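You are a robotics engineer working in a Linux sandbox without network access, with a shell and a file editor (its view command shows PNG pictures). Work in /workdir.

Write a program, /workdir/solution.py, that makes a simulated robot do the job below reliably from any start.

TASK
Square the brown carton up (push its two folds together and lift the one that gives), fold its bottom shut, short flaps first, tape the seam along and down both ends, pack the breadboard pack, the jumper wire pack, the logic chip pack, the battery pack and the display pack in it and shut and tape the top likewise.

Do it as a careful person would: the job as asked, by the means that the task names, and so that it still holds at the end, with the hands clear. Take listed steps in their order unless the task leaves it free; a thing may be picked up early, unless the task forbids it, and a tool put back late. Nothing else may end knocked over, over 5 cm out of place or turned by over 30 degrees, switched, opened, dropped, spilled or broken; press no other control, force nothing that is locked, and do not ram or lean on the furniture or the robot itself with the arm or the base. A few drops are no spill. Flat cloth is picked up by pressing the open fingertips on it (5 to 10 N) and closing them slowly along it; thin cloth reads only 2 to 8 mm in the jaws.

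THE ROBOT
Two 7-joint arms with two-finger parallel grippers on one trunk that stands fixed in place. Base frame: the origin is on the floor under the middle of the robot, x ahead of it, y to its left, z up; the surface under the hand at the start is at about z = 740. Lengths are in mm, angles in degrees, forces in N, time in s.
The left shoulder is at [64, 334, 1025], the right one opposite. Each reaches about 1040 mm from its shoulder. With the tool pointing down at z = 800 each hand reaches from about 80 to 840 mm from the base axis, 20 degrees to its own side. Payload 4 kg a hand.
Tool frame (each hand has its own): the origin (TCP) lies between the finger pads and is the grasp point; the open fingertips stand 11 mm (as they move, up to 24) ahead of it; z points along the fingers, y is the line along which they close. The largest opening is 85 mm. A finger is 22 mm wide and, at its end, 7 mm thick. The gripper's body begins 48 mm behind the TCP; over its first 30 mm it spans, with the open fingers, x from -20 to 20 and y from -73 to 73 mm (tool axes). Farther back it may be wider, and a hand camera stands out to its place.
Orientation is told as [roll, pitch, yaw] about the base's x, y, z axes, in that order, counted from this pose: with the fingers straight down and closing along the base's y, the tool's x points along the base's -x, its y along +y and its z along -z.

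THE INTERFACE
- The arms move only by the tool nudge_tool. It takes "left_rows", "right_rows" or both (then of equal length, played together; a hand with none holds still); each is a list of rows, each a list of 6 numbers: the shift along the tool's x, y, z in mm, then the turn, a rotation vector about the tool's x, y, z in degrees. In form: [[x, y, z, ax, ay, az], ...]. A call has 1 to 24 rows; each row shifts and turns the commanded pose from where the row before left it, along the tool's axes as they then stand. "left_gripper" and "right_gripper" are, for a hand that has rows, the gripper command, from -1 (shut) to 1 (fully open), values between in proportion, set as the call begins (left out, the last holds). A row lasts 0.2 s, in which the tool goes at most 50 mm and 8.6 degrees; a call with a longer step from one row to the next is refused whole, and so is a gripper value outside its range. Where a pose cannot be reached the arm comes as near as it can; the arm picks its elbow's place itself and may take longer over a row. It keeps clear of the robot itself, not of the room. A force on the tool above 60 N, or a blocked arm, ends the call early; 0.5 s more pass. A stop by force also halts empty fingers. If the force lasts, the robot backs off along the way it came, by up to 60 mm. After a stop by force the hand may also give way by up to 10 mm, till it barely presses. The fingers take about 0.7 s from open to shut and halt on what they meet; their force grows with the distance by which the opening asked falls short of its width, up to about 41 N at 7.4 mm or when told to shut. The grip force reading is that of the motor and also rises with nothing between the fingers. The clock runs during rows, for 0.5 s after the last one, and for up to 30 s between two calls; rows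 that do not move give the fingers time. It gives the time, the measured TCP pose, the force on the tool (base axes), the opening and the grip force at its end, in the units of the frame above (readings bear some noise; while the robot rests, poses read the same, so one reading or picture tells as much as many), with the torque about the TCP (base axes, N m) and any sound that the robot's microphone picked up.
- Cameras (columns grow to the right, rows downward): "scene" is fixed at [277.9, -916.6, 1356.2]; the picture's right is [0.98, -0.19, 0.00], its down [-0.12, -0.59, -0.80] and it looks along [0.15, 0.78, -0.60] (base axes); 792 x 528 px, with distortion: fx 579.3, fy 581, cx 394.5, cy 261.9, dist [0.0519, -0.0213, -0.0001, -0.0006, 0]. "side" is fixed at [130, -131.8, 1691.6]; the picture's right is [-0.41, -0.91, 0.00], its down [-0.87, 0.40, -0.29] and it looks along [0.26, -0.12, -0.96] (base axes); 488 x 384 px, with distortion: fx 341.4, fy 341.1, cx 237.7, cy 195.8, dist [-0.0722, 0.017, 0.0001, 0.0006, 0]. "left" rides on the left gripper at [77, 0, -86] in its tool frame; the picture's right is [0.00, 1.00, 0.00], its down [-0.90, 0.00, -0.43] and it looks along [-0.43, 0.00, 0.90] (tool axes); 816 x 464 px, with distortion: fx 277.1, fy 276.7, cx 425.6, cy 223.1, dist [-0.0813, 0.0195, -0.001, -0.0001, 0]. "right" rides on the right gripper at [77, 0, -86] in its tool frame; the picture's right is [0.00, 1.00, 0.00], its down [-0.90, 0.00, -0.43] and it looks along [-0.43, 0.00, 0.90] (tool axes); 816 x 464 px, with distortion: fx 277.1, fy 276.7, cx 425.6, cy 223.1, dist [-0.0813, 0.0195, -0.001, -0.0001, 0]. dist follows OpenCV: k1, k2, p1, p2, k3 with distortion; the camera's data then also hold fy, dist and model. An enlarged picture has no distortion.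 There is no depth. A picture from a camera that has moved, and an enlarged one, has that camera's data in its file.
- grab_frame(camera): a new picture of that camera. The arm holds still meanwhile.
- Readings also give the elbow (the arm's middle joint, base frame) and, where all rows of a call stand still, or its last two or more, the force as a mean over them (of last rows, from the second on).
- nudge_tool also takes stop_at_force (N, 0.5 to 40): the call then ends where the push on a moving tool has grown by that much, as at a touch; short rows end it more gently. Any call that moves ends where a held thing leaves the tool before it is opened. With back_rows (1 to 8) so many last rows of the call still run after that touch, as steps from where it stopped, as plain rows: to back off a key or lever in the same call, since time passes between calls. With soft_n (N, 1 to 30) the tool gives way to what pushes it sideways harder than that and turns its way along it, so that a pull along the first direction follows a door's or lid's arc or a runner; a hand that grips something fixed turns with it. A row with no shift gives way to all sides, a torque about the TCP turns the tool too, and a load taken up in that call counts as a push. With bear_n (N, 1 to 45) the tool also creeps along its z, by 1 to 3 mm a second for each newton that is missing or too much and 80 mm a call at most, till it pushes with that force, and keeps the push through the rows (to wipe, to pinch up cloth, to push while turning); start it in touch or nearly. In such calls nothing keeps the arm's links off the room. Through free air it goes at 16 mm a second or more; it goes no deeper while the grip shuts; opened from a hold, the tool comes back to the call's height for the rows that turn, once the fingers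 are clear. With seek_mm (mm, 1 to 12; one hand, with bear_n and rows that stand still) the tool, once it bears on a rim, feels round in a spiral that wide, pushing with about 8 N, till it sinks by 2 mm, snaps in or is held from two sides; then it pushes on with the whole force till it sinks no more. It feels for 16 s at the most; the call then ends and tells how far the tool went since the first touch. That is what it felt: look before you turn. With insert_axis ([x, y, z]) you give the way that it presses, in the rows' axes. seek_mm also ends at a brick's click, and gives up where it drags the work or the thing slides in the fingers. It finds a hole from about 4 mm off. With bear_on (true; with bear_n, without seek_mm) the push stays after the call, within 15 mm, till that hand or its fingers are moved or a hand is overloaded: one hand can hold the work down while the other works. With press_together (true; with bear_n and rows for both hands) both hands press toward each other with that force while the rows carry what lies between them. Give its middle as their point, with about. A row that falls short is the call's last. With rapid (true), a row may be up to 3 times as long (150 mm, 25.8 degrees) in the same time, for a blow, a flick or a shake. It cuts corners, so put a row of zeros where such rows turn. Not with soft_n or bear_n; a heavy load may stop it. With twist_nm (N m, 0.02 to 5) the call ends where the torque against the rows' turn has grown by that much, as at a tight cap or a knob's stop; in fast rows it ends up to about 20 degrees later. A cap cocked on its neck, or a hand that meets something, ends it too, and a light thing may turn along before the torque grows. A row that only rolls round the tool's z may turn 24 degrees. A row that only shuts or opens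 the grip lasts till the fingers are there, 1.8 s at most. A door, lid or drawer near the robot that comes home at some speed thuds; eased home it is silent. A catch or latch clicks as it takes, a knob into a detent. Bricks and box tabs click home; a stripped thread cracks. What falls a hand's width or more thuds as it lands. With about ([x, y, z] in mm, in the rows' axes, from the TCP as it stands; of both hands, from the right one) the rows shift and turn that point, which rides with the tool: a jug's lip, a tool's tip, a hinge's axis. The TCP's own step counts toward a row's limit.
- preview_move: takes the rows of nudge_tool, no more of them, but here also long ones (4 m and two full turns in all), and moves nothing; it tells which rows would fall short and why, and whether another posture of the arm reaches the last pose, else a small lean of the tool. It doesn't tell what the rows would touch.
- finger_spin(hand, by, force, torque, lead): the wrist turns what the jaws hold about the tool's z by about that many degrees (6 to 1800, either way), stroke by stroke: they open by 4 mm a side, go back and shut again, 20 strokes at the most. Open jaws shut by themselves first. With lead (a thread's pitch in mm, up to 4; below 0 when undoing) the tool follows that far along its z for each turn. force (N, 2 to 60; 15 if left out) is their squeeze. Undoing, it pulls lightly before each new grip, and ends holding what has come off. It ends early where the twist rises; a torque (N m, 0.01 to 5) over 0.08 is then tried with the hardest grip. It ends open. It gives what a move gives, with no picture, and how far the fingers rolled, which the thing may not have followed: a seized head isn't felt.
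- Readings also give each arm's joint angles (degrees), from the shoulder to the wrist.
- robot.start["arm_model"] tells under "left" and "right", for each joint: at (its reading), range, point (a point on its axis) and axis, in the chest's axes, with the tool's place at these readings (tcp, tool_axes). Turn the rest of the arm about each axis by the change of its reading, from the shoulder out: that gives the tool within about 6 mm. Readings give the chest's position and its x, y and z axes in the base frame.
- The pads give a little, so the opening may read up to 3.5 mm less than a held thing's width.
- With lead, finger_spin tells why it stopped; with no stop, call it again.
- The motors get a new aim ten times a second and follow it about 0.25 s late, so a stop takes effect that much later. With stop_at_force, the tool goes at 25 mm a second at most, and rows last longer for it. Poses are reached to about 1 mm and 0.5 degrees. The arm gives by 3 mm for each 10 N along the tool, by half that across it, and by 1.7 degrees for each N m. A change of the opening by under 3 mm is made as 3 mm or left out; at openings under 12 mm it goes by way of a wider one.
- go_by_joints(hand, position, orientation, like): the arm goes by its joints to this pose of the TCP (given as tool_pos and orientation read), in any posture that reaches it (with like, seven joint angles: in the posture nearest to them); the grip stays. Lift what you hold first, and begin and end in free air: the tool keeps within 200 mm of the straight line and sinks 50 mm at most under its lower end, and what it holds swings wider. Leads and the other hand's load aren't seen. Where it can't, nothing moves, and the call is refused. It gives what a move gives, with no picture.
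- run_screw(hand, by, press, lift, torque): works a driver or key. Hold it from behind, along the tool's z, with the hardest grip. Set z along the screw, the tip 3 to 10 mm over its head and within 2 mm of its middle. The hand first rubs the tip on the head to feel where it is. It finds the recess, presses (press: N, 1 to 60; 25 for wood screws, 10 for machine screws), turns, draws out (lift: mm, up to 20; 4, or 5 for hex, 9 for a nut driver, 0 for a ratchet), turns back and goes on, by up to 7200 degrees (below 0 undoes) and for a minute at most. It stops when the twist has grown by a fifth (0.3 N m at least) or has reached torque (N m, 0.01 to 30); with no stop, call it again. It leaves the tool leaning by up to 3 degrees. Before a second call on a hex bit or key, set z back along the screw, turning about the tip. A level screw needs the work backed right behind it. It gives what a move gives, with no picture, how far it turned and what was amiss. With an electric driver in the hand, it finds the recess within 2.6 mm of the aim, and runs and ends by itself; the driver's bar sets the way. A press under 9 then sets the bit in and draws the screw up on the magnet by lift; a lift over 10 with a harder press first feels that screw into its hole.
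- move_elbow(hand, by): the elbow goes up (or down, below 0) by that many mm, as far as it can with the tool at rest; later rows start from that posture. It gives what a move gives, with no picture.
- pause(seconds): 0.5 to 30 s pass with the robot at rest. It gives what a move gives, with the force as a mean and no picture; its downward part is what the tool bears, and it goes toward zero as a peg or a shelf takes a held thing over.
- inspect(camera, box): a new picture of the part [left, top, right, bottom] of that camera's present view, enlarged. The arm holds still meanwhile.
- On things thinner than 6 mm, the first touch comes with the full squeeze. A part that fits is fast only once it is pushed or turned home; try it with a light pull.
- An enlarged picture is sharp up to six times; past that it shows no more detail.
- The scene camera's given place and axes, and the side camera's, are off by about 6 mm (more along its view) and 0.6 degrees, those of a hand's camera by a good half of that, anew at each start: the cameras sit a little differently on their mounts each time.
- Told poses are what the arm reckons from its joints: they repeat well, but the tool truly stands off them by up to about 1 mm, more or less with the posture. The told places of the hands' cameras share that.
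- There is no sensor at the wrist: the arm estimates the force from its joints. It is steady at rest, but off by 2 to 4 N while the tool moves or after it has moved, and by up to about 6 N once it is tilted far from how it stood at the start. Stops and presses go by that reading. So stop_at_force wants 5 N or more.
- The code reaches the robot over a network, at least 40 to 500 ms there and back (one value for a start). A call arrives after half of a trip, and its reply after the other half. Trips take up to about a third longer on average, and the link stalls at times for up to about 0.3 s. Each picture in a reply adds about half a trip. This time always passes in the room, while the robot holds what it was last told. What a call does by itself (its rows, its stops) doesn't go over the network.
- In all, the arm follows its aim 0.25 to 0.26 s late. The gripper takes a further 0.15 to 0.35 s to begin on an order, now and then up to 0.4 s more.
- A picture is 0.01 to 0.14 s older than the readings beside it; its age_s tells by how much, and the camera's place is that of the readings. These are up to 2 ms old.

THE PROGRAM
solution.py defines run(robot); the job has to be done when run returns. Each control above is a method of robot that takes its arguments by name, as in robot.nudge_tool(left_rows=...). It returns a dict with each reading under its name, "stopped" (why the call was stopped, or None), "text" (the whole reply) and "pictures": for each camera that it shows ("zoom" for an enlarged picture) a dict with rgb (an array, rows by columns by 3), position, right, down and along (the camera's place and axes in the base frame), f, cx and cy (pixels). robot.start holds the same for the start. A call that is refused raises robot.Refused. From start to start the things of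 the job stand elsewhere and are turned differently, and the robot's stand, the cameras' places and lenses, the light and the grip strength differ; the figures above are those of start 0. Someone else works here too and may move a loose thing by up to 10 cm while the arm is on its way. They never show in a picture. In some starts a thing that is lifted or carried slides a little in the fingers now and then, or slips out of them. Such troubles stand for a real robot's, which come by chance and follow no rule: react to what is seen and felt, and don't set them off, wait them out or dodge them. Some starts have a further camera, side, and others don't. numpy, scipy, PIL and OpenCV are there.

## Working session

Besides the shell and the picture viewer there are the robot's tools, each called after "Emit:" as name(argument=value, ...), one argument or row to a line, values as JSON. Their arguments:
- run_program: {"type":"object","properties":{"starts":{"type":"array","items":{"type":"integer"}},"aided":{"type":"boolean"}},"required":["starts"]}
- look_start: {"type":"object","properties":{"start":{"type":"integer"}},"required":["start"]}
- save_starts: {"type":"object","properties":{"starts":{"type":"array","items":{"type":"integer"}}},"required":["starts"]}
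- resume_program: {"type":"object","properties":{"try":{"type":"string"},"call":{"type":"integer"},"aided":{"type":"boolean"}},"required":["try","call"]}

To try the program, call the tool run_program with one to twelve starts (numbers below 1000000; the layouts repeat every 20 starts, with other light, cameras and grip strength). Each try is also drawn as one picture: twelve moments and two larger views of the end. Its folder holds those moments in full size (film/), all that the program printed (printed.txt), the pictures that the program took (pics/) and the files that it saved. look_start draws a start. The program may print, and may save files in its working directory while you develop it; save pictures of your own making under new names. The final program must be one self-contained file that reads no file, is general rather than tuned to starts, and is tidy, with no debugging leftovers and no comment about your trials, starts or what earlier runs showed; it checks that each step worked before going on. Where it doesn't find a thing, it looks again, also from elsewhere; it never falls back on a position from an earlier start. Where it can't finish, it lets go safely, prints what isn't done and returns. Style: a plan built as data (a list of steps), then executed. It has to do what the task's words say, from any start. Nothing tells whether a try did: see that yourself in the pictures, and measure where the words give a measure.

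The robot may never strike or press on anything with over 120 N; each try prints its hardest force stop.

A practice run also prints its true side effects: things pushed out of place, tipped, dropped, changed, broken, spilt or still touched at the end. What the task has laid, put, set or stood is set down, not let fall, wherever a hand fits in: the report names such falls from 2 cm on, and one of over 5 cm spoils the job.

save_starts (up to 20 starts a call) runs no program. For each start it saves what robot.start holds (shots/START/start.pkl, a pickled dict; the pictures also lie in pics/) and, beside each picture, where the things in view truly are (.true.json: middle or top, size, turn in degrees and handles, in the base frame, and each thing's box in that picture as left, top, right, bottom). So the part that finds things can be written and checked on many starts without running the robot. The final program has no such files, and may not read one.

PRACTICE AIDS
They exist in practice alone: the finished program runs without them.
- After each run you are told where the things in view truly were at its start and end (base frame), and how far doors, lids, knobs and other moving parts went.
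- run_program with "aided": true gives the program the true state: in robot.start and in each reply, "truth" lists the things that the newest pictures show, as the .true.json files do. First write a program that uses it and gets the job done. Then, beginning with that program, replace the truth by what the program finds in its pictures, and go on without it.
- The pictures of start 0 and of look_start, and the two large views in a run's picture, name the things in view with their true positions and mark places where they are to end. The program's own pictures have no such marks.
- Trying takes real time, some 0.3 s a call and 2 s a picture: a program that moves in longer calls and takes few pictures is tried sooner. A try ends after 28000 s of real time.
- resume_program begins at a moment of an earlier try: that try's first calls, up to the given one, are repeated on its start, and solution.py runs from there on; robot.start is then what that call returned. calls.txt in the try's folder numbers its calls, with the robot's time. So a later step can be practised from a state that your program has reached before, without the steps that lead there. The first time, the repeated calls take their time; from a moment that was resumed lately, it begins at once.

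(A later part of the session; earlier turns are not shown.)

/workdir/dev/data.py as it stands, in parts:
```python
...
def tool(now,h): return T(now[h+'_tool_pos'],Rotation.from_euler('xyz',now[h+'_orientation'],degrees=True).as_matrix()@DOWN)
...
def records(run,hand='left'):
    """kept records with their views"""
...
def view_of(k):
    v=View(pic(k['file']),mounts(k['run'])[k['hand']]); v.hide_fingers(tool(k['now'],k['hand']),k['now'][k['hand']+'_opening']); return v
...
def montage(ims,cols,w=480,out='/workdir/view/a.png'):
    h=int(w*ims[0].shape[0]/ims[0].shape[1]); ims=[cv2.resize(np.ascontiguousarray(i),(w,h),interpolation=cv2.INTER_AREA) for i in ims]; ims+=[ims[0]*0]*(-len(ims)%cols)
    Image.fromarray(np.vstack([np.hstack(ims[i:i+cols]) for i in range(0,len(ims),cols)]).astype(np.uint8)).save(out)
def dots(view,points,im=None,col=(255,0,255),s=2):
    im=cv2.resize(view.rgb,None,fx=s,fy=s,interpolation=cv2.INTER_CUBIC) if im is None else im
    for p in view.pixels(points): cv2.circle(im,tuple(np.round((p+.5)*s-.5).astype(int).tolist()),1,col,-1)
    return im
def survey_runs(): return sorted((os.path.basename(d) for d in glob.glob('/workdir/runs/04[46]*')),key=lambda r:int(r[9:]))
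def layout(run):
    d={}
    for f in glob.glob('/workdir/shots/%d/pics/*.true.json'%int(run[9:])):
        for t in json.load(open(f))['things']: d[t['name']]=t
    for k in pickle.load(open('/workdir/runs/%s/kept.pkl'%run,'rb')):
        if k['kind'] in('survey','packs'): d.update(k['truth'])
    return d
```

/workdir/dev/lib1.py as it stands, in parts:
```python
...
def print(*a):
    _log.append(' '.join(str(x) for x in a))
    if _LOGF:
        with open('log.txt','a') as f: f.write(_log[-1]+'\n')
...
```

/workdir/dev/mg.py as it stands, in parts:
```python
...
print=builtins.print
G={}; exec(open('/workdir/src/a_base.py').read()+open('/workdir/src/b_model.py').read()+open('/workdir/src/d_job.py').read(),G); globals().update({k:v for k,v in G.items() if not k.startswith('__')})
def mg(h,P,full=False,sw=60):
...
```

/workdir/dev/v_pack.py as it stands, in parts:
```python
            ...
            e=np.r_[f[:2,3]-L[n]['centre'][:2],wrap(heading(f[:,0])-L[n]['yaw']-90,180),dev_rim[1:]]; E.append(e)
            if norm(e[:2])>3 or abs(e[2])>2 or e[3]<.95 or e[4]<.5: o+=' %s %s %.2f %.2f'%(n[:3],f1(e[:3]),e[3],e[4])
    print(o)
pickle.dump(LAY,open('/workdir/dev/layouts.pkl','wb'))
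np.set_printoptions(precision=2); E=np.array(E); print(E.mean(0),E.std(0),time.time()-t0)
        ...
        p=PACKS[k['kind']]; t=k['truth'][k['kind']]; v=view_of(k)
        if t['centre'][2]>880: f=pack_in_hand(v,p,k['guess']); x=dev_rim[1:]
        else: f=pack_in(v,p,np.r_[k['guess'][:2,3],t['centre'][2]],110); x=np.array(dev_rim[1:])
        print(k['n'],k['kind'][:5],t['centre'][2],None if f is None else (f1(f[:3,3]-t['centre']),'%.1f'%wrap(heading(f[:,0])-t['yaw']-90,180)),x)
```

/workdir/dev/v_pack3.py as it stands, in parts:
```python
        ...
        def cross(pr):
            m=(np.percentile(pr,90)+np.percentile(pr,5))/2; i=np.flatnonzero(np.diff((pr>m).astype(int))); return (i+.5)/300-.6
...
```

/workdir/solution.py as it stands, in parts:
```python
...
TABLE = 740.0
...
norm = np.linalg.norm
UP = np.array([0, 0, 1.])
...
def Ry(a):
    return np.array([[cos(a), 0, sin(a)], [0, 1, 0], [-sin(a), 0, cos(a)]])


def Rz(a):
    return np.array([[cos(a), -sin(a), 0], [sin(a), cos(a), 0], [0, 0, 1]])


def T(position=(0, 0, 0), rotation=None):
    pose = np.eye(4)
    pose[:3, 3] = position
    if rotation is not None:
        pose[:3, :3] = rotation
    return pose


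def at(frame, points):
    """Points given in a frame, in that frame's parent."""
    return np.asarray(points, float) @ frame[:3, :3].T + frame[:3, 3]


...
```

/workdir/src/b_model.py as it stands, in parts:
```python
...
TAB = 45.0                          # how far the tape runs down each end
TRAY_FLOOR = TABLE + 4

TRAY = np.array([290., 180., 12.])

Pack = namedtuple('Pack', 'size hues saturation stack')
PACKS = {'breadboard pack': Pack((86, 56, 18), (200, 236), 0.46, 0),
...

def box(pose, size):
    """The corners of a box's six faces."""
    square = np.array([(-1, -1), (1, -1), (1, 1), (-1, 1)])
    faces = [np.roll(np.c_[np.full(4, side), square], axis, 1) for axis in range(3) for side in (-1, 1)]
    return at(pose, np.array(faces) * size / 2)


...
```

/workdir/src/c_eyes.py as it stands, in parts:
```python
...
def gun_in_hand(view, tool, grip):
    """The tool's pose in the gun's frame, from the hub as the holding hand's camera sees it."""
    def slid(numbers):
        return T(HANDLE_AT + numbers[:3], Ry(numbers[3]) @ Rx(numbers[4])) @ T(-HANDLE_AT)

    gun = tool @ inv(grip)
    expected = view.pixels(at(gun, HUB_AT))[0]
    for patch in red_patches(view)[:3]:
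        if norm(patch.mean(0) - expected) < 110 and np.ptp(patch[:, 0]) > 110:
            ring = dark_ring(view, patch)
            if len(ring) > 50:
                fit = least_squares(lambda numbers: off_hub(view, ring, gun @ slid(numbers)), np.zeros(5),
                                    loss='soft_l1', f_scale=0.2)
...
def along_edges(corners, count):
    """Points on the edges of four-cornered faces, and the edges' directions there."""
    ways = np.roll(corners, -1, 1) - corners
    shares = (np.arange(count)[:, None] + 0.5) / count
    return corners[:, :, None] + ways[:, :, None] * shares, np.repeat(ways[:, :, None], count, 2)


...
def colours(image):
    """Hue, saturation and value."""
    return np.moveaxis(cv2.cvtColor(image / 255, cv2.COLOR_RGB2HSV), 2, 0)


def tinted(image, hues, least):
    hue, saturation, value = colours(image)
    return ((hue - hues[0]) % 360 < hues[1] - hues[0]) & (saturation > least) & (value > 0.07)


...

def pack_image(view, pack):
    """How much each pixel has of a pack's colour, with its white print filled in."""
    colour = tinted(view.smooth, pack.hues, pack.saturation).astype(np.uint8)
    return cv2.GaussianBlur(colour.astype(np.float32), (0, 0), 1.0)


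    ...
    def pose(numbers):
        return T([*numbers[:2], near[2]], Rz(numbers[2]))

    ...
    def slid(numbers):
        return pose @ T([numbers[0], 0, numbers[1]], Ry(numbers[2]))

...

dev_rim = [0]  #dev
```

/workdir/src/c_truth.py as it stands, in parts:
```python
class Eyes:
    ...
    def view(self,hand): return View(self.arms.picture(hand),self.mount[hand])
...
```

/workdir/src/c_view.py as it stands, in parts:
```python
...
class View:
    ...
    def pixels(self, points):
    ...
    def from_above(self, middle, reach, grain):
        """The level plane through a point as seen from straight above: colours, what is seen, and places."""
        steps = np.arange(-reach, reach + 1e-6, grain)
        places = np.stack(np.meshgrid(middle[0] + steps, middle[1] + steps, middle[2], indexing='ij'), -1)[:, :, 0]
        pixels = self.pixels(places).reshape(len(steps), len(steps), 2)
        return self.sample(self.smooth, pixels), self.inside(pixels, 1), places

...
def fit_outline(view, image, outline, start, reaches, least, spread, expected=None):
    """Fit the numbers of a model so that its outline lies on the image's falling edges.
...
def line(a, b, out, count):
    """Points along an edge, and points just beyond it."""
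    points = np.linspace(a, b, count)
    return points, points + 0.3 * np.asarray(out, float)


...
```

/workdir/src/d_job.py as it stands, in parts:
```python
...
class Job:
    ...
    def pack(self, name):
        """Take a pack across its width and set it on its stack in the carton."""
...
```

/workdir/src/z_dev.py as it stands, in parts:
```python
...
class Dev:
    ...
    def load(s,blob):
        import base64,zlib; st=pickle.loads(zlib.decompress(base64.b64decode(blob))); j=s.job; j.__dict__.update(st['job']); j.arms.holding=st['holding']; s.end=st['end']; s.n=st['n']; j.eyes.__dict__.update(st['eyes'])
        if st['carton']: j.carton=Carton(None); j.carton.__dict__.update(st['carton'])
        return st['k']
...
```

View /workdir/view/a.png

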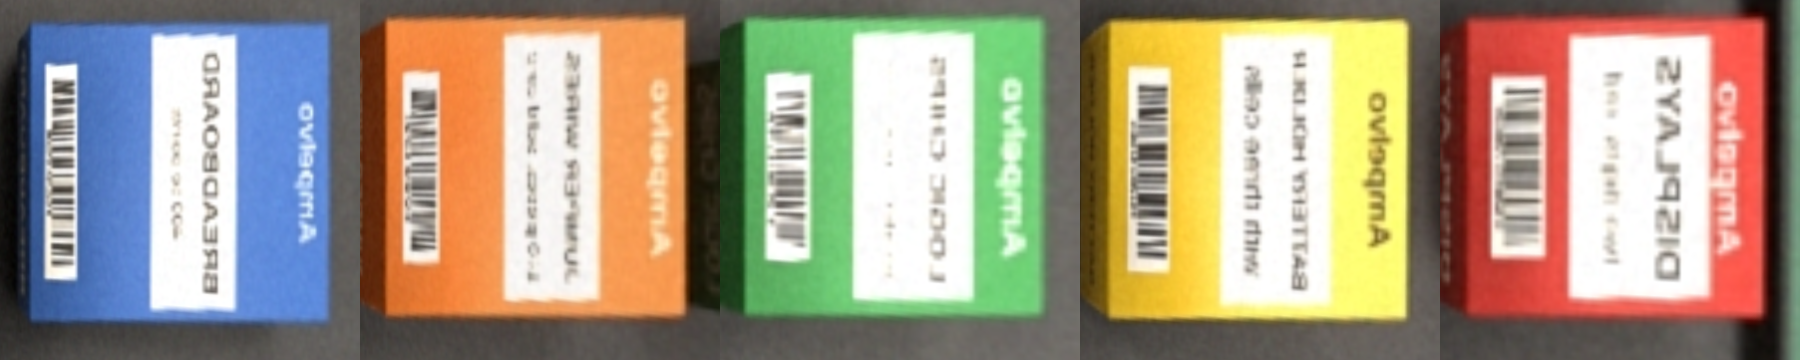

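```bash
cd /workdir && python3 - <<'EOF'
s=open('src/c_eyes.py').read()
i=s.index('def pack_image('); j=s.index('dev_rim = [0]')
new='''def fit_pack(view, pack, pose_at, start, spread, reaches):
    """Fit the edges of a pack's top and of the white label on it, whichever way round the pack lies."""
    length, width, height = pack.size
    colourful = np.ptp(view.smooth, axis=2)
    fits = []
    for label in (-LABEL_AT, LABEL_AT):
        faces = np.array([box(T(), pack.size)[-1], box(T([label, 0, 0]), (LABEL, width - 7, height))[-1, ::-1]])
        points, ways = (part.reshape(-1, 3) for part in along_edges(faces, 14))
        beyond = points + 0.3 * np.cross(ways, UP) / norm(ways, axis=1, keepdims=True)
        fits.append(fit_outline(view, colourful, lambda numbers: (at(pose_at(numbers), points), at(pose_at(numbers), beyond)),
                                start, reaches, 4, spread))
        dev_rim[0] = at(pose_at(fits[-1][0]), points) if fits[-1][1] >= fits[0][1] else dev_rim[0]  #dev
    numbers, share = max(fits, key=lambda fit: fit[1])
    dev_rim[2:] = [share]  #dev
    return pose_at(numbers) if share > 0.4 else None


def pack_in(view, pack, near, reach):
    """The pose of a pack that lies level near a point."""
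    length, width, height = pack.size
    image, seen, places = view.from_above(near + UP * height / 2, reach + 60, 2)
    _, saturation, value = colours(image)
    colour, white = (np.where(seen, part, 0.4).astype(np.float32)
                     for part in (tinted(image, pack.hues, 0.36), (saturation < 0.3) & (value > 0.4)))
    cells, tried = np.moveaxis(np.mgrid[-60:61:2, -60:61:2], 0, 2), []
    for yaw in range(0, 180, 6):
        x, y = np.moveaxis(abs(cells @ Rz(yaw)[:2, :2]), 2, 0)
        inside = (x < length / 2) & (y < width / 2)
        ends, label, ring = ((part / part.sum()).astype(np.float32) for part in (
            inside & (x > LABEL / 2), (x < LABEL / 2 - LABEL_AT) & (y < width / 2 - 4),
            (x < length / 2 + 7) & (y < width / 2 + 7) & ~inside))
        score = np.minimum(1.4 * cv2.matchTemplate(colour, ends, cv2.TM_CCORR), cv2.matchTemplate(white, label, cv2.TM_CCORR) + 0.1)
        score -= 0.5 * cv2.matchTemplate(np.maximum(colour, white), ring, cv2.TM_CCORR)
        tried.append((score.max(), yaw, np.unravel_index(score.argmax(), score.shape)))
    score, yaw, (row, column) = max(tried)
    dev_rim[1:] = [score]  #dev
    grain = view.lens[0, 0] / norm(near - view.pose[:3, 3])
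    return None if score < 0.4 else fit_pack(view, pack, lambda numbers: T([*numbers[:2], near[2]], Rz(numbers[2])),
                                             [*places[row + 30, column + 30, :2], yaw], 10, (int(2 + 4 * grain), 4, 3, 3))


def pack_in_hand(view, pack, pose):
    """The pose of a held pack, which may have slid and pivoted between the fingers."""
    return fit_pack(view, pack, lambda numbers: pose @ T(numbers[:3], Ry(numbers[3])), np.zeros(4),
                    [10, 1, 3, 3], (22, 14, 8, 4, 3))


'''
open('src/c_eyes.py','w').write(s[:i]+new+s[j:])
s=open('src/b_model.py').read()
i=s.index("Pack = namedtuple"); j=s.index('def box(')
s=s[:i]+'''LABEL, LABEL_AT = 24.2, 4.5         # the length of the white label on a pack, and how far it is off the middle

Pack = namedtuple('Pack', 'size hues stack')
PACKS = {'breadboard pack': Pack((86, 56, 18), (200, 236), 0),
         'jumper wire pack': Pack((76, 44, 28), (14, 34), 1),
         'logic chip pack': Pack((62, 42, 24), (95, 150), 1),
         'battery pack': Pack((66, 50, 26), (38, 64), 0),
         'display pack': Pack((52, 40, 22), (-15, 13), 0)}


'''+s[j:]
s=s.replace("TRAY_FLOOR = TABLE + 4\n\nTRAY = np.array([290., 180., 12.])\n\n","TRAY = np.array([290., 180., 12.])\nTRAY_FLOOR = TABLE + 4\n")
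open('src/b_model.py','w').write(s)
EOF
sed -i 's/if norm(e\[:2\])>3 or abs(e\[2\])>2 or e\[3\]<.95 or e\[4\]<.5/if norm(e[:2])>5 or abs(e[2])>1.5 or e[3]<.6 or e[4]<.7/; s/x=dev_rim\[1:\]$/x=np.array(dev_rim[2:])/' dev/v_pack.py; time ./py dev/v_pack.py 2>&1 | sed 's/edges.*tray ([^)]*)[^)]*)//' | tail -60
```

```text
0  jum (6.6,-3.2,0.5) 0.90 0.60 dis (-11.0,-0.1,-0.3) 0.64 0.45
1  dis (-0.0,-6.0,-85.9) 0.62 0.45
2 
3  jum (-9.8,-4.9,0.0) 0.96 0.70
4 
5  jum (-0.3,9.2,-0.0) 0.93 0.59
6  jum (1.4,-1.5,0.6) 0.92 0.62 dis (-4.3,-4.8,-89.6) 0.67 0.46
7  jum (0.2,-8.9,0.7) 0.91 0.55
8 
9  jum (0.9,7.2,-0.0) 0.91 0.50
10  bre (0.9,-2.5,-0.5) 0.91 0.65
11 
12  dis (-7.9,-5.7,89.7) 0.64 0.48
13 
14  jum (7.3,2.6,-0.2) 0.86 0.53 dis None 0.65
15  dis None 0.62
16 
17 
18  dis None 0.62
19 
[-0.33 -0.46 -1.09  0.91  0.8 ] [ 3.01  2.68 17.42  0.09  0.12] 0.18268394470214844
177 bread 753.0 ('(-0.2,1.8,0.0)', '0.1') [0.91 0.91]
179 bread 753.0 ('(0.3,1.4,0.0)', '0.1') [1.03 0.75]
184 bread 919.0 ('(0.5,-0.0,0.5)', '0.1') [0.88]
189 bread 756.0 ('(1.3,-0.5,0.0)', '0.3') [1.04 0.93]
191 jumpe 758.0 ('(0.5,2.2,0.0)', '0.0') [0.92 0.95]
193 jumpe 758.0 ('(2.0,5.6,0.0)', '0.5') [0.72 0.6 ]
195 jumpe 758.0 ('(1.1,2.1,0.0)', '-0.1') [0.95 0.75]
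197 jumpe 758.0 ('(1.0,2.1,0.0)', '0.0') [0.98 0.75]
202 jumpe 923.0 ('(3.7,3.9,1.5)', '0.2') [0.77]
207 jumpe 761.0 ('(-1.2,1.5,0.0)', '0.1') [0.65 0.98]
209 logic 756.0 ('(0.4,2.1,0.0)', '0.1') [0.65 1.  ]
211 logic 756.0 ('(1.2,1.9,0.0)', '0.0') [0.47 0.75]
216 logic 921.0 ('(0.6,2.1,-0.1)', '0.0') [0.79]
221 logic 787.0 ('(-0.6,1.3,0.0)', '0.4') [0.79 0.88]
223 batte 757.0 ('(0.2,2.3,0.0)', '-0.1') [0.89 0.85]
225 batte 757.0 ('(0.6,1.7,0.0)', '0.2') [0.92 0.75]
230 batte 924.0 ('(1.3,0.0,-0.7)', '-0.5') [0.97]
235 batte 778.0 ('(1.5,-0.4,0.0)', '-0.3') [0.96 0.96]
237 displ 755.0 ('(0.3,1.9,0.0)', '0.0') [0.82 0.93]
239 displ 755.0 ('(0.7,1.7,0.0)', '0.1') [0.7  0.77]
244 displ 915.0 ('(-3.8,-21.4,25.1)', '0.2') [0.78]
249 displ 802.0 ('(1.7,0.0,0.0)', '0.5') [0.81 0.79]
176 bread 753.0 ('(-0.0,-0.4,0.0)', '-0.3') [1.01 1.  ]
178 bread 753.0 ('(-0.6,-1.1,0.0)', '-0.3') [1.02 0.75]
183 bread 922.0 ('(-0.9,-0.0,-1.2)', '0.7') [0.92]
188 bread 756.0 ('(-0.8,-1.8,0.0)', '0.3') [1.02 0.9 ]
190 jumpe 758.0 ('(-0.8,-0.6,0.0)', '-0.2') [0.94 1.  ]
192 jumpe 758.0 ('(-0.9,-1.3,0.0)', '-0.3') [0.91 0.75]
real	0m22.845s
user	0m32.262s
sys	0m0.239s
```

```bash
cd /workdir && python3 - <<'EOF'
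s=open('src/c_eyes.py').read()
i=s.index('def fit_pack('); j=s.index('def pack_in_hand(')
new='''def fit_pack(view, pack, pose_at, start, spread, reaches):
    """Fit the edges of a pack's top and of the white label on it."""
    length, width, height = pack.size
    faces = np.array([box(T(), pack.size)[-1], box(T([LABEL_AT, 0, 0]), (LABEL, width - 7, height))[-1, ::-1]])
    points, ways = (part.reshape(-1, 3) for part in along_edges(faces, 14))
    beyond = points + 0.3 * np.cross(ways, UP) / norm(ways, axis=1, keepdims=True)
    numbers, share = fit_outline(view, np.ptp(view.smooth, axis=2), lambda trial: at(pose_at(trial), [points, beyond]),
                                 start, reaches, 4, spread)
    dev_rim[0], dev_rim[2:] = at(pose_at(numbers), points), [share]  #dev
    return pose_at(numbers) if share > 0.45 else None


def pack_in(view, pack, near, reach):
    """The pose of a pack that lies level near a point."""
    length, width, height = pack.size
    image, seen, places = view.from_above(near + UP * height / 2, reach + 60, 2)
    _, saturation, value = colours(image)
    signal = seen * (tinted(image, pack.hues, 0.36).astype(np.float32) - ((saturation < 0.3) & (value > 0.45)))
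    cells, tried = np.moveaxis(np.mgrid[-60:61:2, -60:61:2], 0, 2), []
    for yaw in range(0, 360, 6):
        x, y = np.moveaxis(cells @ Rz(yaw)[:2, :2], 2, 0)
        inside = (abs(x) < length / 2) & (abs(y) < width / 2)
        label = (abs(x - LABEL_AT) < LABEL / 2) & (abs(y) < width / 2 - 3)
        barcode = (abs(x + length / 2 - 9) < 4) & (abs(y) < width / 2 - 8)
        ring = (abs(x) < length / 2 + 7) & (abs(y) < width / 2 + 7) & ~inside
        pattern = sum(weight * part / part.sum() for weight, part in (
            (0.7, inside & ~label & ~barcode), (-0.4, label), (-0.1, barcode), (-0.3, ring)))
        score = cv2.matchTemplate(signal, pattern.astype(np.float32), cv2.TM_CCORR)
        tried.append((score.max(), yaw, np.unravel_index(score.argmax(), score.shape)))
    score, yaw, (row, column) = max(tried)
    dev_rim[1:] = [score]  #dev
    grain = view.lens[0, 0] / norm(near - view.pose[:3, 3])
    return None if score < 0.5 else fit_pack(view, pack, lambda numbers: T([*numbers[:2], near[2]], Rz(numbers[2])),
                                             [*places[row + 30, column + 30, :2], yaw], 10, (int(2 + 3 * grain), 4, 3))


'''
open('src/c_eyes.py','w').write(s[:i]+new+s[j:])
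EOF
python3 - <<'EOF'
s=open('/workdir/dev/v_pack.py').read()
s=s.replace("if t['centre'][2]>880: f=pack_in_hand(v,p,k['guess'])","if t['centre'][2]>880: f=pack_in_hand(v,p,k['guess']@T(rotation=Rz(0 if (lastf[:3,0]@lastP[:3,0])*(k['guess'][:3,0]@tool(k['now'],'left')[:3,0])>0 else 180)))")
s=s.replace("x=np.array(dev_rim[1:])\n","x=np.array(dev_rim[1:]); lastf=f; lastP=tool(k['now'],'left')\n")
open('/workdir/dev/v_pack.py','w').write(s)
EOF
time ./py dev/v_pack.py 2>&1 | sed 's/edges.*tray ([^)]*)[^)]*)//' | grep -v '^[0-9]* *$' | tail -60
```

```text
1  dis None 0.48
6  jum (1.4,-1.5,0.6) 1.00 0.63
10  bre (0.9,-2.5,-0.4) 0.86 0.64
12  dis (-3.8,0.1,0.2) 0.50 0.88
[-0.21 -0.36  0.04  0.94  0.84] [2.11 1.74 0.37 0.1  0.06] 0.126115083694458
177 bread 753.0 ('(-0.2,1.8,0.0)', '0.1') [1.05 0.9 ]
179 bread 753.0 ('(0.3,1.4,0.0)', '0.1') [1.06 0.75]
184 bread 919.0 ('(0.5,-0.0,0.5)', '0.1') [0.88]
189 bread 756.0 ('(1.3,-0.5,0.0)', '0.3') [1.04 0.93]
191 jumpe 758.0 ('(0.5,2.3,0.0)', '-0.0') [1.   0.95]
193 jumpe 758.0 ('(2.0,5.6,0.0)', '0.6') [0.65 0.62]
195 jumpe 758.0 ('(1.1,2.1,0.0)', '-0.1') [0.97 0.75]
197 jumpe 758.0 ('(1.0,2.0,0.0)', '-0.0') [0.99 0.75]
202 jumpe 923.0 ('(3.7,3.9,1.5)', '0.2') [0.77]
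207 jumpe 761.0 ('(-1.2,1.5,0.0)', '0.2') [0.79 0.98]
209 logic 756.0 ('(0.4,2.1,0.0)', '0.1') [0.74 1.  ]
211 logic 756.0 ('(1.2,1.9,0.0)', '0.0') [0.85 0.75]
216 logic 921.0 ('(0.6,2.1,-0.1)', '0.0') [0.79]
221 logic 787.0 ('(-0.6,1.3,0.0)', '0.4') [0.86 0.86]
223 batte 757.0 ('(0.2,2.3,0.0)', '-0.0') [0.98 0.86]
225 batte 757.0 ('(0.6,1.7,0.0)', '0.2') [1.03 0.75]
230 batte 924.0 ('(1.3,0.1,-0.7)', '-0.5') [0.97]
235 batte 778.0 ('(1.5,-0.4,0.0)', '-0.3') [0.99 0.96]
237 displ 755.0 ('(0.3,1.8,0.0)', '0.0') [0.96 0.92]
239 displ 755.0 ('(0.7,1.7,0.0)', '0.1') [0.97 0.77]
244 displ 915.0 ('(-3.8,-21.4,25.1)', '0.2') [0.78]
249 displ 802.0 ('(1.6,0.0,0.0)', '0.5') [1.04 0.79]
176 bread 753.0 ('(-0.0,-0.4,0.0)', '-0.3') [1.02 1.  ]
178 bread 753.0 ('(-0.6,-1.1,0.0)', '-0.2') [1.02 0.75]
183 bread 922.0 ('(-0.9,-0.0,-1.2)', '0.7') [0.92]
188 bread 756.0 ('(-0.8,-1.8,0.0)', '0.3') [0.96 0.9 ]
190 jumpe 758.0 ('(-0.8,-0.6,0.0)', '-0.2') [0.97 1.  ]
192 jumpe 758.0 ('(-0.9,-1.3,0.0)', '-0.3') [0.96 0.75]
real	0m15.271s
user	0m24.603s
sys	0m0.318s
```

```bash
cd /workdir && cat > dev/v_pack2.py <<'EOF'
from data import *
ims=[]
def crop(im,v,c):
    c=(v.pixels(np.array(c))[0]*2).astype(int); x0=np.clip(c[0]-300,0,im.shape[1]-600); y0=np.clip(c[1]-220,0,im.shape[0]-440); return im[y0:y0+440,x0:x0+600]
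for k in records('045_start2'):
    if k['n'] in (193,244,202):
        p=PACKS[k['kind']]; t=k['truth'][k['kind']]; v=view_of(k)
        if k['n']==193: pack_in(v,p,np.r_[k['guess'][:2,3],t['centre'][2]],110)
        else:
            print([ (pack_in_hand(v,p,k['guess']@T(rotation=Rz(a))) is None,dev_rim[2]) for a in (180,0)],t)
        ims.append(crop(dots(v,dev_rim[0]),v,t['centre']))
for run in ('046_start1','046_start12','046_start6'):
    k=[k for k in records(run) if k['kind']=='packs'][0]; v=view_of(k); L=layout(run); n='display pack'; f=pack_in(v,PACKS[n],np.array(L[n]['centre']),200); ims.append(crop(dots(v,dev_rim[0]),v,L[n]['centre']))
    print([c[v.pixels(np.array(L[n]['centre'])+[0,0,11]+Rz(L[n]['yaw']+90)@[a,0,0])[0].astype(int)[1],v.pixels(np.array(L[n]['centre'])+[0,0,11]+Rz(L[n]['yaw']+90)@[a,0,0])[0].astype(int)[0]] for a in (-23,23) for c in colours(v.smooth)])
montage(ims,3,600)
EOF
./py dev/v_pack2.py
```

```text
[(False, np.float64(0.7678571428571429)), (False, np.float64(0.4642857142857143))] {'name': 'jumper wire pack', 'centre': [409.0, -285.0, 923.0], 'size': [44.0, 76.0, 28.0], 'yaw': 160.0, 'tilt': 0, 'foot_top_z': [909.0, 937.0]}
[(False, np.float64(0.7758620689655172)), (True, np.float64(0.4025974025974026))] {'name': 'display pack', 'centre': [440.0, -202.0, 915.0], 'size': [40.0, 52.0, 22.0], 'yaw': -20.0, 'tilt': 0, 'foot_top_z': [904.0, 926.0]}
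[np.float32(4.3607635), np.float32(0.87085277), np.float32(0.5366522), np.float32(40.6022), np.float32(0.29454488), np.float32(0.12211309)]
[np.float32(26.648712), np.float32(0.09513632), np.float32(0.53965515), np.float32(36.232758), np.float32(0.31402352), np.float32(0.10298187)]
[np.float32(3.4155862), np.float32(0.76992863), np.float32(0.9559475), np.float32(52.58028), np.float32(0.19043745), np.float32(0.13531008)]
```

View /workdir/view/a.png

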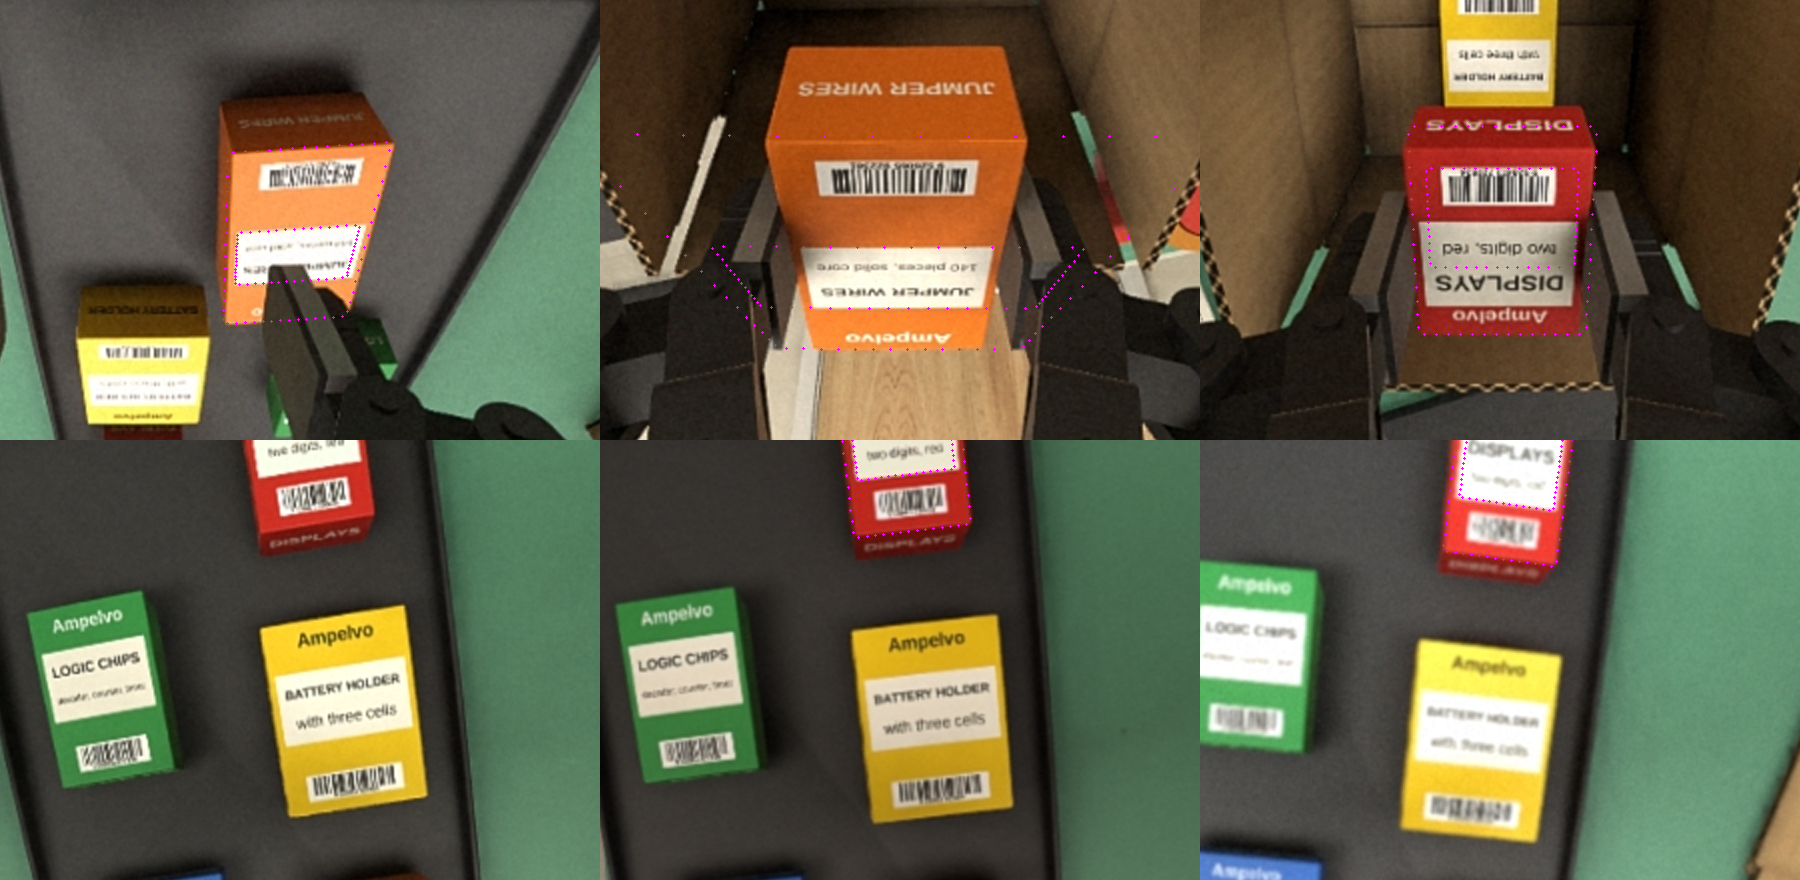

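```bash
cd /workdir && python3 - <<'EOF'
s=open('src/c_eyes.py').read()
s=s.replace("""    return pose_at(numbers) if share > 0.45 else None
""","""    return share, numbers
""")
s=s.replace('''    grain = view.lens[0, 0] / norm(near - view.pose[:3, 3])
    return None if score < 0.5 else fit_pack(view, pack, lambda numbers: T([*numbers[:2], near[2]], Rz(numbers[2])),
                                             [*places[row + 30, column + 30, :2], yaw], 10, (int(2 + 3 * grain), 4, 3))
''','''
    def lying(numbers):
        return T([*numbers[:2], near[2]], Rz(numbers[2]))

    grain = view.lens[0, 0] / norm(near - view.pose[:3, 3])
    share, numbers = fit_pack(view, pack, lying, [*places[row + 30, column + 30, :2], yaw], 10, (int(2 + 3 * grain), 4, 3))
    return lying(numbers) if min(score, share) > 0.45 else None
''')
i=s.index('    return fit_pack(view, pack, lambda numbers: pose @'); j=s.index('dev_rim = [0]')
s=s[:i]+'''    def slid(numbers):
        return pose @ T(numbers[:3], Ry(numbers[3]))

    fits = [fit_pack(view, pack, slid, [x, 0, z, 0], [10, 1, 3, 3], (10, 6, 3)) for x in (0, -6, 6, -12, 12) for z in (0, -7)]
    share, numbers = max(fits, key=lambda fit: fit[0] * (abs(fit[1]) < [20, 5, 15, 25]).all() - 0.003 * norm(fit[1]))
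    dev_rim[2:] = [share]  #dev
    return slid(numbers) if share > 0.6 and norm(numbers) < 30 else pose


'''+s[j:]
open('src/c_eyes.py','w').write(s)
s=open('/workdir/dev/v_pack.py').read()
s=s.replace("f=pack_in_hand(v,p,k['guess']@","f=pack_in_hand(v,p,k['guess']@T([np.random.uniform(-12,12),0,np.random.uniform(0,8)],Ry(np.random.uniform(-8,8)))@")
s=s.replace("print(k['n']","if t['centre'][2]>880: print(k['n']")
open('/workdir/dev/v_pack.py','w').write(s)
EOF
time ./py dev/v_pack.py 2>&1 | sed 's/edges.*tray ([^)]*)[^)]*)//' | grep -v '^[0-9]* *$' | tail -60; cat dev/lay.py | head -30
```

```text
1  dis (4.1,-0.4,0.8) 0.48 0.82
6  jum (1.4,-1.5,0.6) 1.00 0.63
10  bre (0.9,-2.5,-0.4) 0.86 0.64
12  dis (-3.8,0.1,0.2) 0.50 0.88
[-0.16 -0.36  0.05  0.94  0.84] [2.15 1.73 0.38 0.11 0.06] 0.12319445610046387
184 bread 919.0 ('(0.5,0.1,0.5)', '0.1') [0.93]
202 jumpe 923.0 ('(3.1,4.2,1.6)', '0.2') [0.77]
216 logic 921.0 ('(0.5,2.0,-0.2)', '0.0') [0.79]
230 batte 924.0 ('(1.4,0.1,-0.8)', '-0.5') [0.97]
244 displ 915.0 ('(-0.0,0.1,-0.0)', '0.2') [0.94]
183 bread 922.0 ('(-0.9,-0.1,-1.1)', '0.7') [0.9]
import json,glob,numpy as np,cv2
def things(i):
    d={}
    for f in glob.glob('/workdir/shots/%d/pics/*.true.json'%i):
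        for t in json.load(open(f))['things']: d[t['name']]=t
    return d
if __name__=='__main__':
    ims=[]
    for i in range(20):
        d=things(i); im=np.full((330,420,3),255,np.uint8)
        def px(p): return (int((350-p[1])*.36),int((850-p[0])*.4))
        def poly(c,yaw,pts,col):
            a=np.radians(yaw); R=np.array([[np.cos(a),-np.sin(a)],[np.sin(a),np.cos(a)]])
            cv2.polylines(im,[np.array([px(np.array(c[:2])+R@p) for p in pts])],True,col,1)
        for x in range(200,801,100): cv2.line(im,px((x,350)),px((x,-800)),(225,225,225)); cv2.putText(im,str(x),px((x,350)),0,.3,(0,0,0))
        for y in range(-700,301,100): cv2.line(im,px((850,y)),px((50,y)),(225,225,225)); cv2.putText(im,str(y),px((60,y+30)),0,.3,(0,0,0))
        for n,t in d.items():
            c=t.get('centre'); 
            if n=='brown carton': poly(c,t['yaw']+90,[(-122,106),(122,106),(122,-256),(-122,-256)],(20,80,150)); cv2.circle(im,px(c),2,(20,80,150),-1)
            elif n=='red tape gun': poly(c,t['yaw'],[(-153,-30),(-153,-8),(-17,-8),(0,45),(37,61),(75,45),(153,-50),(141,-63),(37,-47)],(0,0,255))
            elif 'brown carton' in n: pass
            elif c is not None and 'size' in t:
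                s=t['size']; poly(c,t.get('yaw',0),[(-s[0]/2,-s[1]/2),(s[0]/2,-s[1]/2),(s[0]/2,s[1]/2),(-s[0]/2,s[1]/2)],(0,0,0) if 'tray' in n else (200,100,0) if 'pack' in n else (0,160,0))
        poly((410,-210),0,[(-78,109),(78,109),(78,-109),(-78,-109)],(255,0,255))
        cv2.putText(im,str(i),(380,20),0,.6,(0,0,0)); ims.append(im)
    cv2.imwrite('/workdir/view/a.png',np.vstack([np.hstack(ims[k:k+4]) for k in range(0,20,4)]))
real	0m17.390s
user	0m26.723s
sys	0m0.259s
```

```bash
cd /workdir && cat > dev/lay2.py <<'EOF'
from data import *
LAY=pickle.load(open('/workdir/dev/layouts.pkl','rb')); ims=[]
for i in range(20):
    d=LAY[i]['L']; e=LAY[i]['edges']; im=np.full((300,450,3),255,np.uint8)
    def px(p): return (int((380-p[1])*.37),int((900-p[0])*.37))
    def poly(c,yaw,pts,col): cv2.polylines(im,[np.array([px(np.array(c[:2])+Rz(yaw)[:2,:2]@p) for p in pts])],True,col,1)
    for x in range(200,801,100): cv2.line(im,px((x,380)),px((x,-800)),(230,230,230)); cv2.putText(im,str(x),px((x,380)),0,.3,(0,0,0))
    for y in range(-700,301,100): cv2.line(im,px((900,y)),px((50,y)),(230,230,230)); cv2.putText(im,str(y),px((110,y+30)),0,.3,(0,0,0))
    cv2.polylines(im,[np.array([px((e[0],380)),px(e),px((900,e[1]))])],False,(0,150,0))
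    for n,t in d.items():
        c=t.get('centre')
        if n=='brown carton': poly(c,t['yaw']+90,[(-122,106),(122,106),(122,-256),(-122,-256)],(150,80,20))
        elif n=='red tape gun': poly(c,t['yaw'],[(-153,-30),(-153,-8),(-17,-8),(0,45),(37,61),(75,45),(153,-50),(141,-63),(37,-47)],(255,0,0))
        elif 'brown carton' in n: pass
        elif c is not None and 'size' in t:
            s=t['size']; poly(c,t.get('yaw',0),[(-s[0]/2,-s[1]/2),(s[0]/2,-s[1]/2),(s[0]/2,s[1]/2),(-s[0]/2,s[1]/2)],(0,0,0) if 'tray' in n else (0,100,200) if 'pack' in n else (0,160,0))
    cv2.putText(im,str(i),(410,20),0,.6,(0,0,0)); ims.append(im)
montage(ims,4,450)
print({n:(t.get('size'),t['centre'][2]) for n,t in LAY[0]['L'].items() if 'carton' not in n and 'pack' not in n}); print(set(n for l in LAY.values() for n in l['L'] if 'carton' not in n))
EOF
./py dev/lay2.py
```

```text
{'black goods tray': ([180.0, 290.0, 12.0], 746.0), 'orange resistor module': ([19.0, 35.0, 45.0], 767.0), 'red tape gun': ([307.0, 125.0, 58.0], 769.0)}
{'breadboard pack', 'transistor module', 'display pack', 'jumper wire pack', 'red tape gun', 'brown resistor module', 'link module', 'logic chip pack', 'black goods tray', 'battery pack', 'orange resistor module'}
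```

View /workdir/view/a.png

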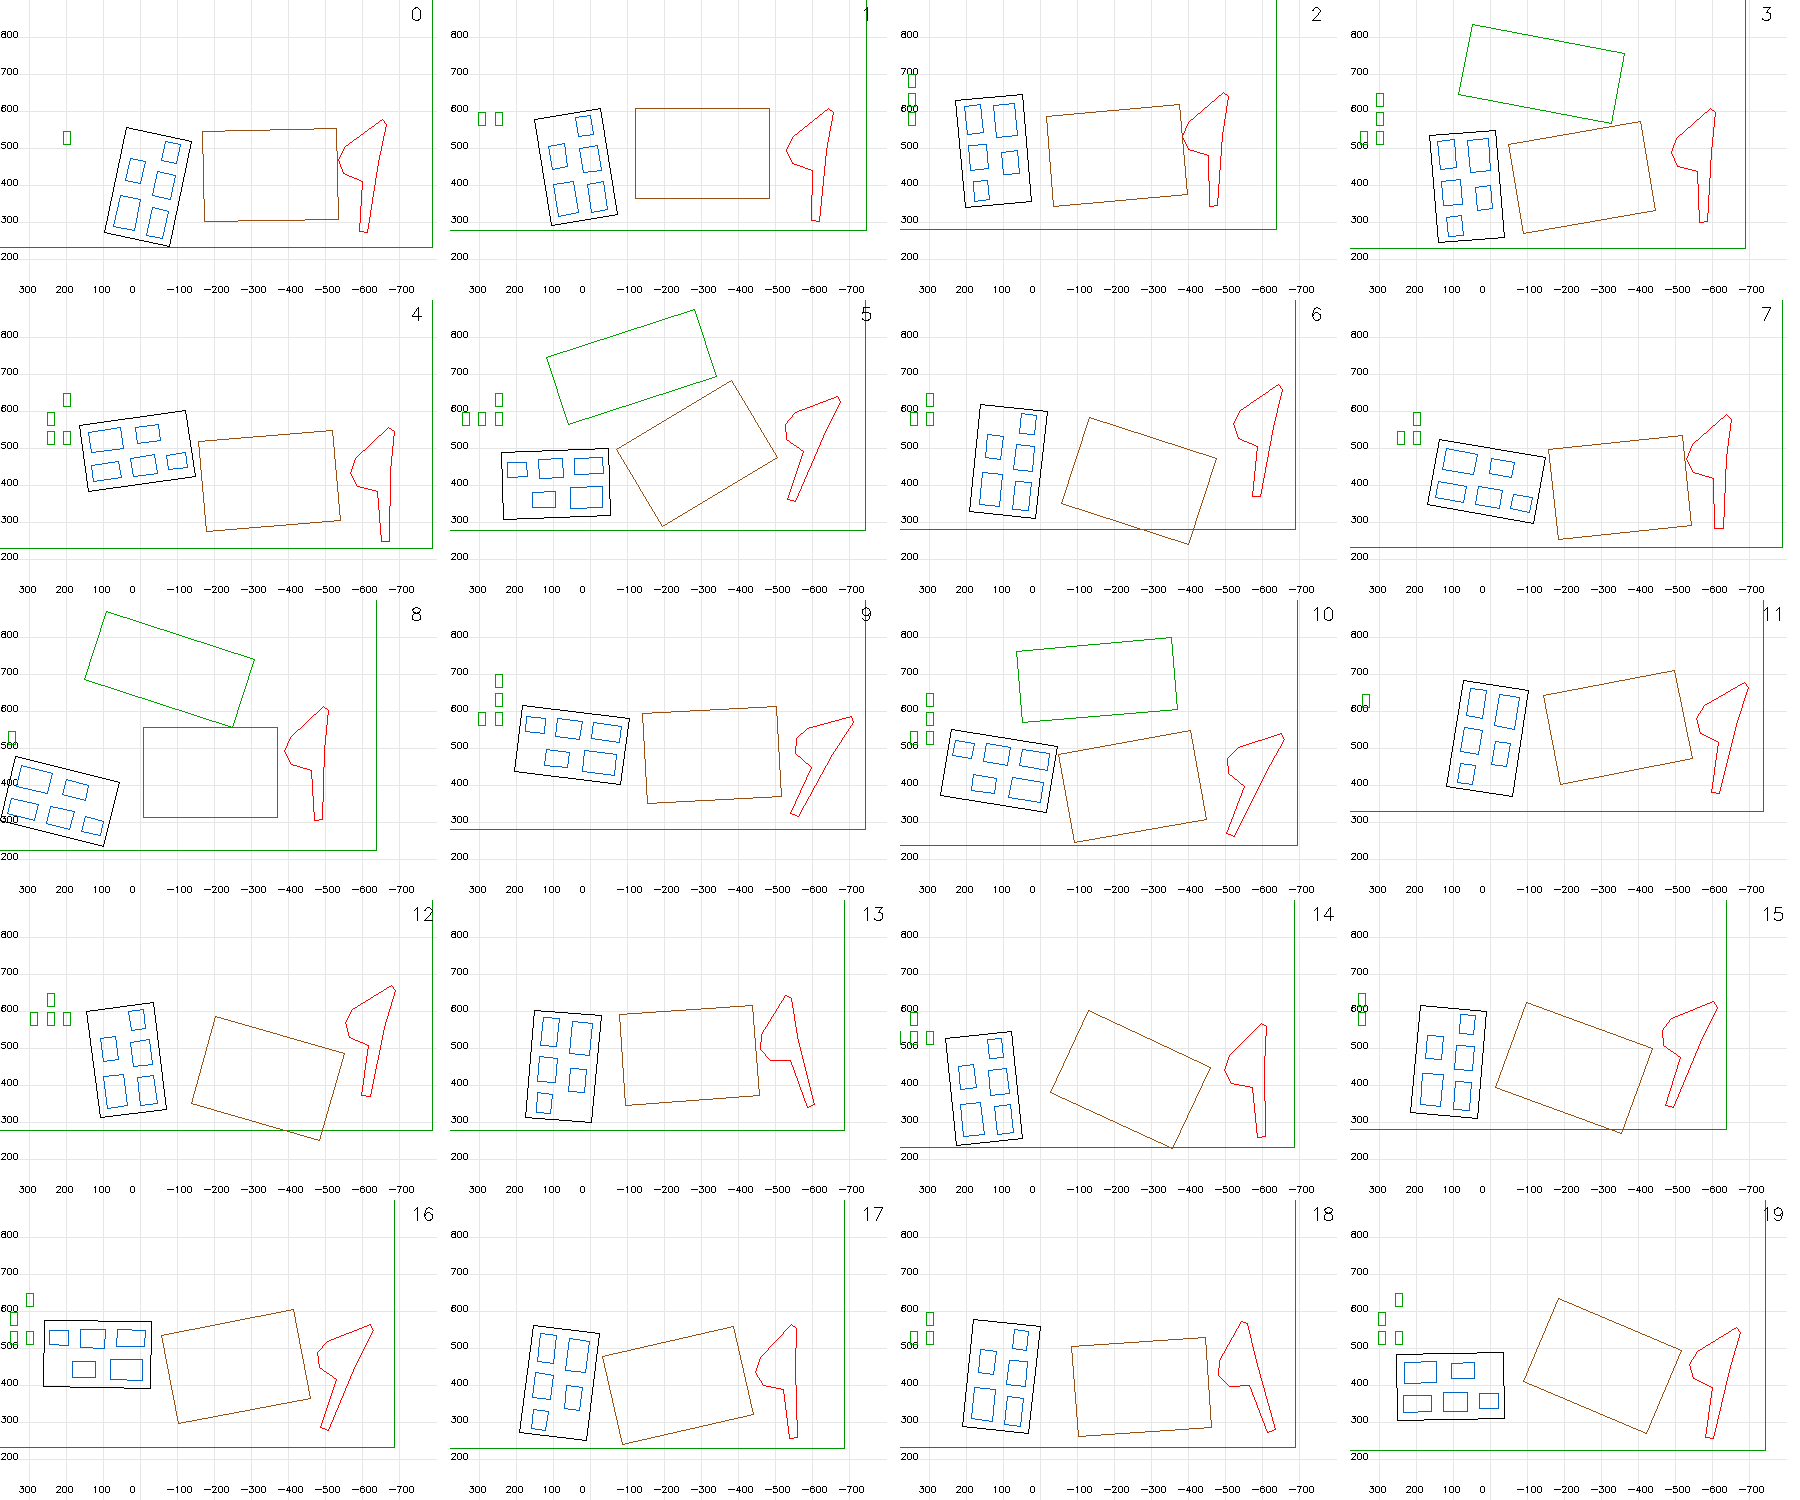

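```bash
cd /workdir && cat > /tmp/a.py <<'EOF'
from data import *
LAY=pickle.load(open('/workdir/dev/layouts.pkl','rb'))
for i in range(20):
    for n,t in LAY[i]['L'].items():
        if 'carton' in n and 'brown' not in n: print(i,LAY[i]['edges'],t)
ims=[]
for run in survey_runs():
    if int(run[9:]) in (0,5,6,8,11,17):
        k=[k for k in records(run) if k['kind']=='survey'][-1]; ims.append(view_of(k).rgb)
montage(ims,3,600)
EOF
./py /tmp/a.py; cat dev/kin2.py
```

```text
3 (np.float64(228.0), np.float64(-690.0)) {'name': 'carton leaflet', 'centre': [700.0, -138.0, 873.0], 'size': [420.0, 193.0, 265.0], 'yaw': -101.0, 'tilt': 0, 'foot_top_z': [740.0, 1005.0]}
5 (np.float64(276.0), np.float64(-742.0)) {'name': 'carton leaflet', 'centre': [719.0, -111.0, 873.0], 'size': [420.0, 193.0, 265.0], 'yaw': -72.0, 'tilt': 0, 'foot_top_z': [740.0, 1005.0], 'box': [49, 181, 439, 473]}
8 (np.float64(224.0), np.float64(-638.0)) {'name': 'carton leaflet', 'centre': [711.0, -78.0, 873.0], 'size': [420.0, 193.0, 265.0], 'yaw': -108.0, 'tilt': 0, 'foot_top_z': [740.0, 1005.0], 'box': [-37, 208, 380, 482]}
10 (np.float64(236.0), np.float64(-694.0)) {'name': 'carton leaflet', 'centre': [683.0, -153.0, 873.0], 'size': [420.0, 193.0, 265.0], 'yaw': -85.0, 'tilt': 0, 'foot_top_z': [740.0, 1005.0]}
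import numpy as np
from lib1 import *
from builtins import print
import kin
L1,L2,L3=421.,314.5,309.5
SH={'left':np.array([60,330,1025.]),'right':np.array([60,-330,1025.])}
SG={'left':np.array([-1,1,1,1,1,1,1]),'right':np.array([1,1,-1,1,-1,1,-1])}
LIM=kin.LIM
def chain(h,q):
    q=np.array(q)*SG[h]; return Rz(q[0])@Ry(q[1])@Rz(q[2])@Ry(q[3])@Rz(q[4])@Ry(q[5])@Rz(q[6])
RT={h:chain(h,kin.M[h]['at']).T@np.array(kin.M[h]['tool_axes']).T for h in SH}
RT={h:np.round(RT[h]) for h in RT}
SW=np.radians(np.arange(-120,121,5.))
def wrap(a): return (a+180)%360-180
def sols(h,P):
    """array [swivel, flip(2), 7], elbow positions; None if out of reach"""
    W=P[:3,3]-L3*P[:3,2]; d=W-SH[h]; D=np.linalg.norm(d)
    c4=(D*D-L1*L1-L2*L2)/(2*L1*L2)
    if abs(c4)>1: return None
    q4=np.degrees(np.arccos(c4)); n=d/D; up=np.array([0,0,1.])-n*n[2]; up/=np.linalg.norm(up); sd=np.cross(n,up)
    a=(L1*L1-L2*L2+D*D)/(2*D); r=np.sqrt(L1*L1-a*a)
    E=a*n+r*(np.cos(SW)[:,None]*up+np.sin(SW)[:,None]*sd); u=E/L1; f=(d-E)/L2
    y=np.cross(u,f); y/=np.linalg.norm(y,axis=1,keepdims=True)
    q1=np.arctan2(u[:,1],u[:,0]); q2=np.arccos(u[:,2]); y2=np.stack([-np.sin(q1),np.cos(q1),0*q1],1)
    q3=np.arctan2(np.sum(np.cross(y2,y)*u,1),np.sum(y2*y,1))
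    R4=np.stack([np.cross(y,f),y,f],2); Mx=np.transpose(R4,(0,2,1))@(P[:3,:3]@RT[h].T)
    q6=np.arccos(np.clip(Mx[:,2,2],-1,1)); q5=np.arctan2(Mx[:,1,2],Mx[:,0,2]); q7=np.arctan2(Mx[:,2,1],-Mx[:,2,0])
    Q=np.degrees(np.stack([q1,q2,q3,0*q1+np.radians(q4),q5,q6,q7],1))
    Q2=Q.copy(); Q2[:,4]+=180; Q2[:,5]*=-1; Q2[:,6]+=180
    return wrap(np.stack([Q,Q2],1)*SG[h]),E+SH[h],W
def margin(h,P,flip=None,roll=True):
    s=sols(h,P)
    if s is None: return -99,None
    Q,E,W=s; m=np.minimum(Q-LIM[:,0],LIM[:,1]-Q)
    if not roll: m=m[:,:,:6]
    m=m.min(2); m=np.minimum(m,((E[:,2]-860)/5)[:,None])
    if flip is not None: m[:,1-flip]=-99
    i=np.unravel_index(m.argmax(),m.shape); return m[i],Q[i]
if __name__=='__main__':
    print(RT)
    for h in SH: print(margin(h,kin.fk(h,kin.M[h]['at'])[0]))
```

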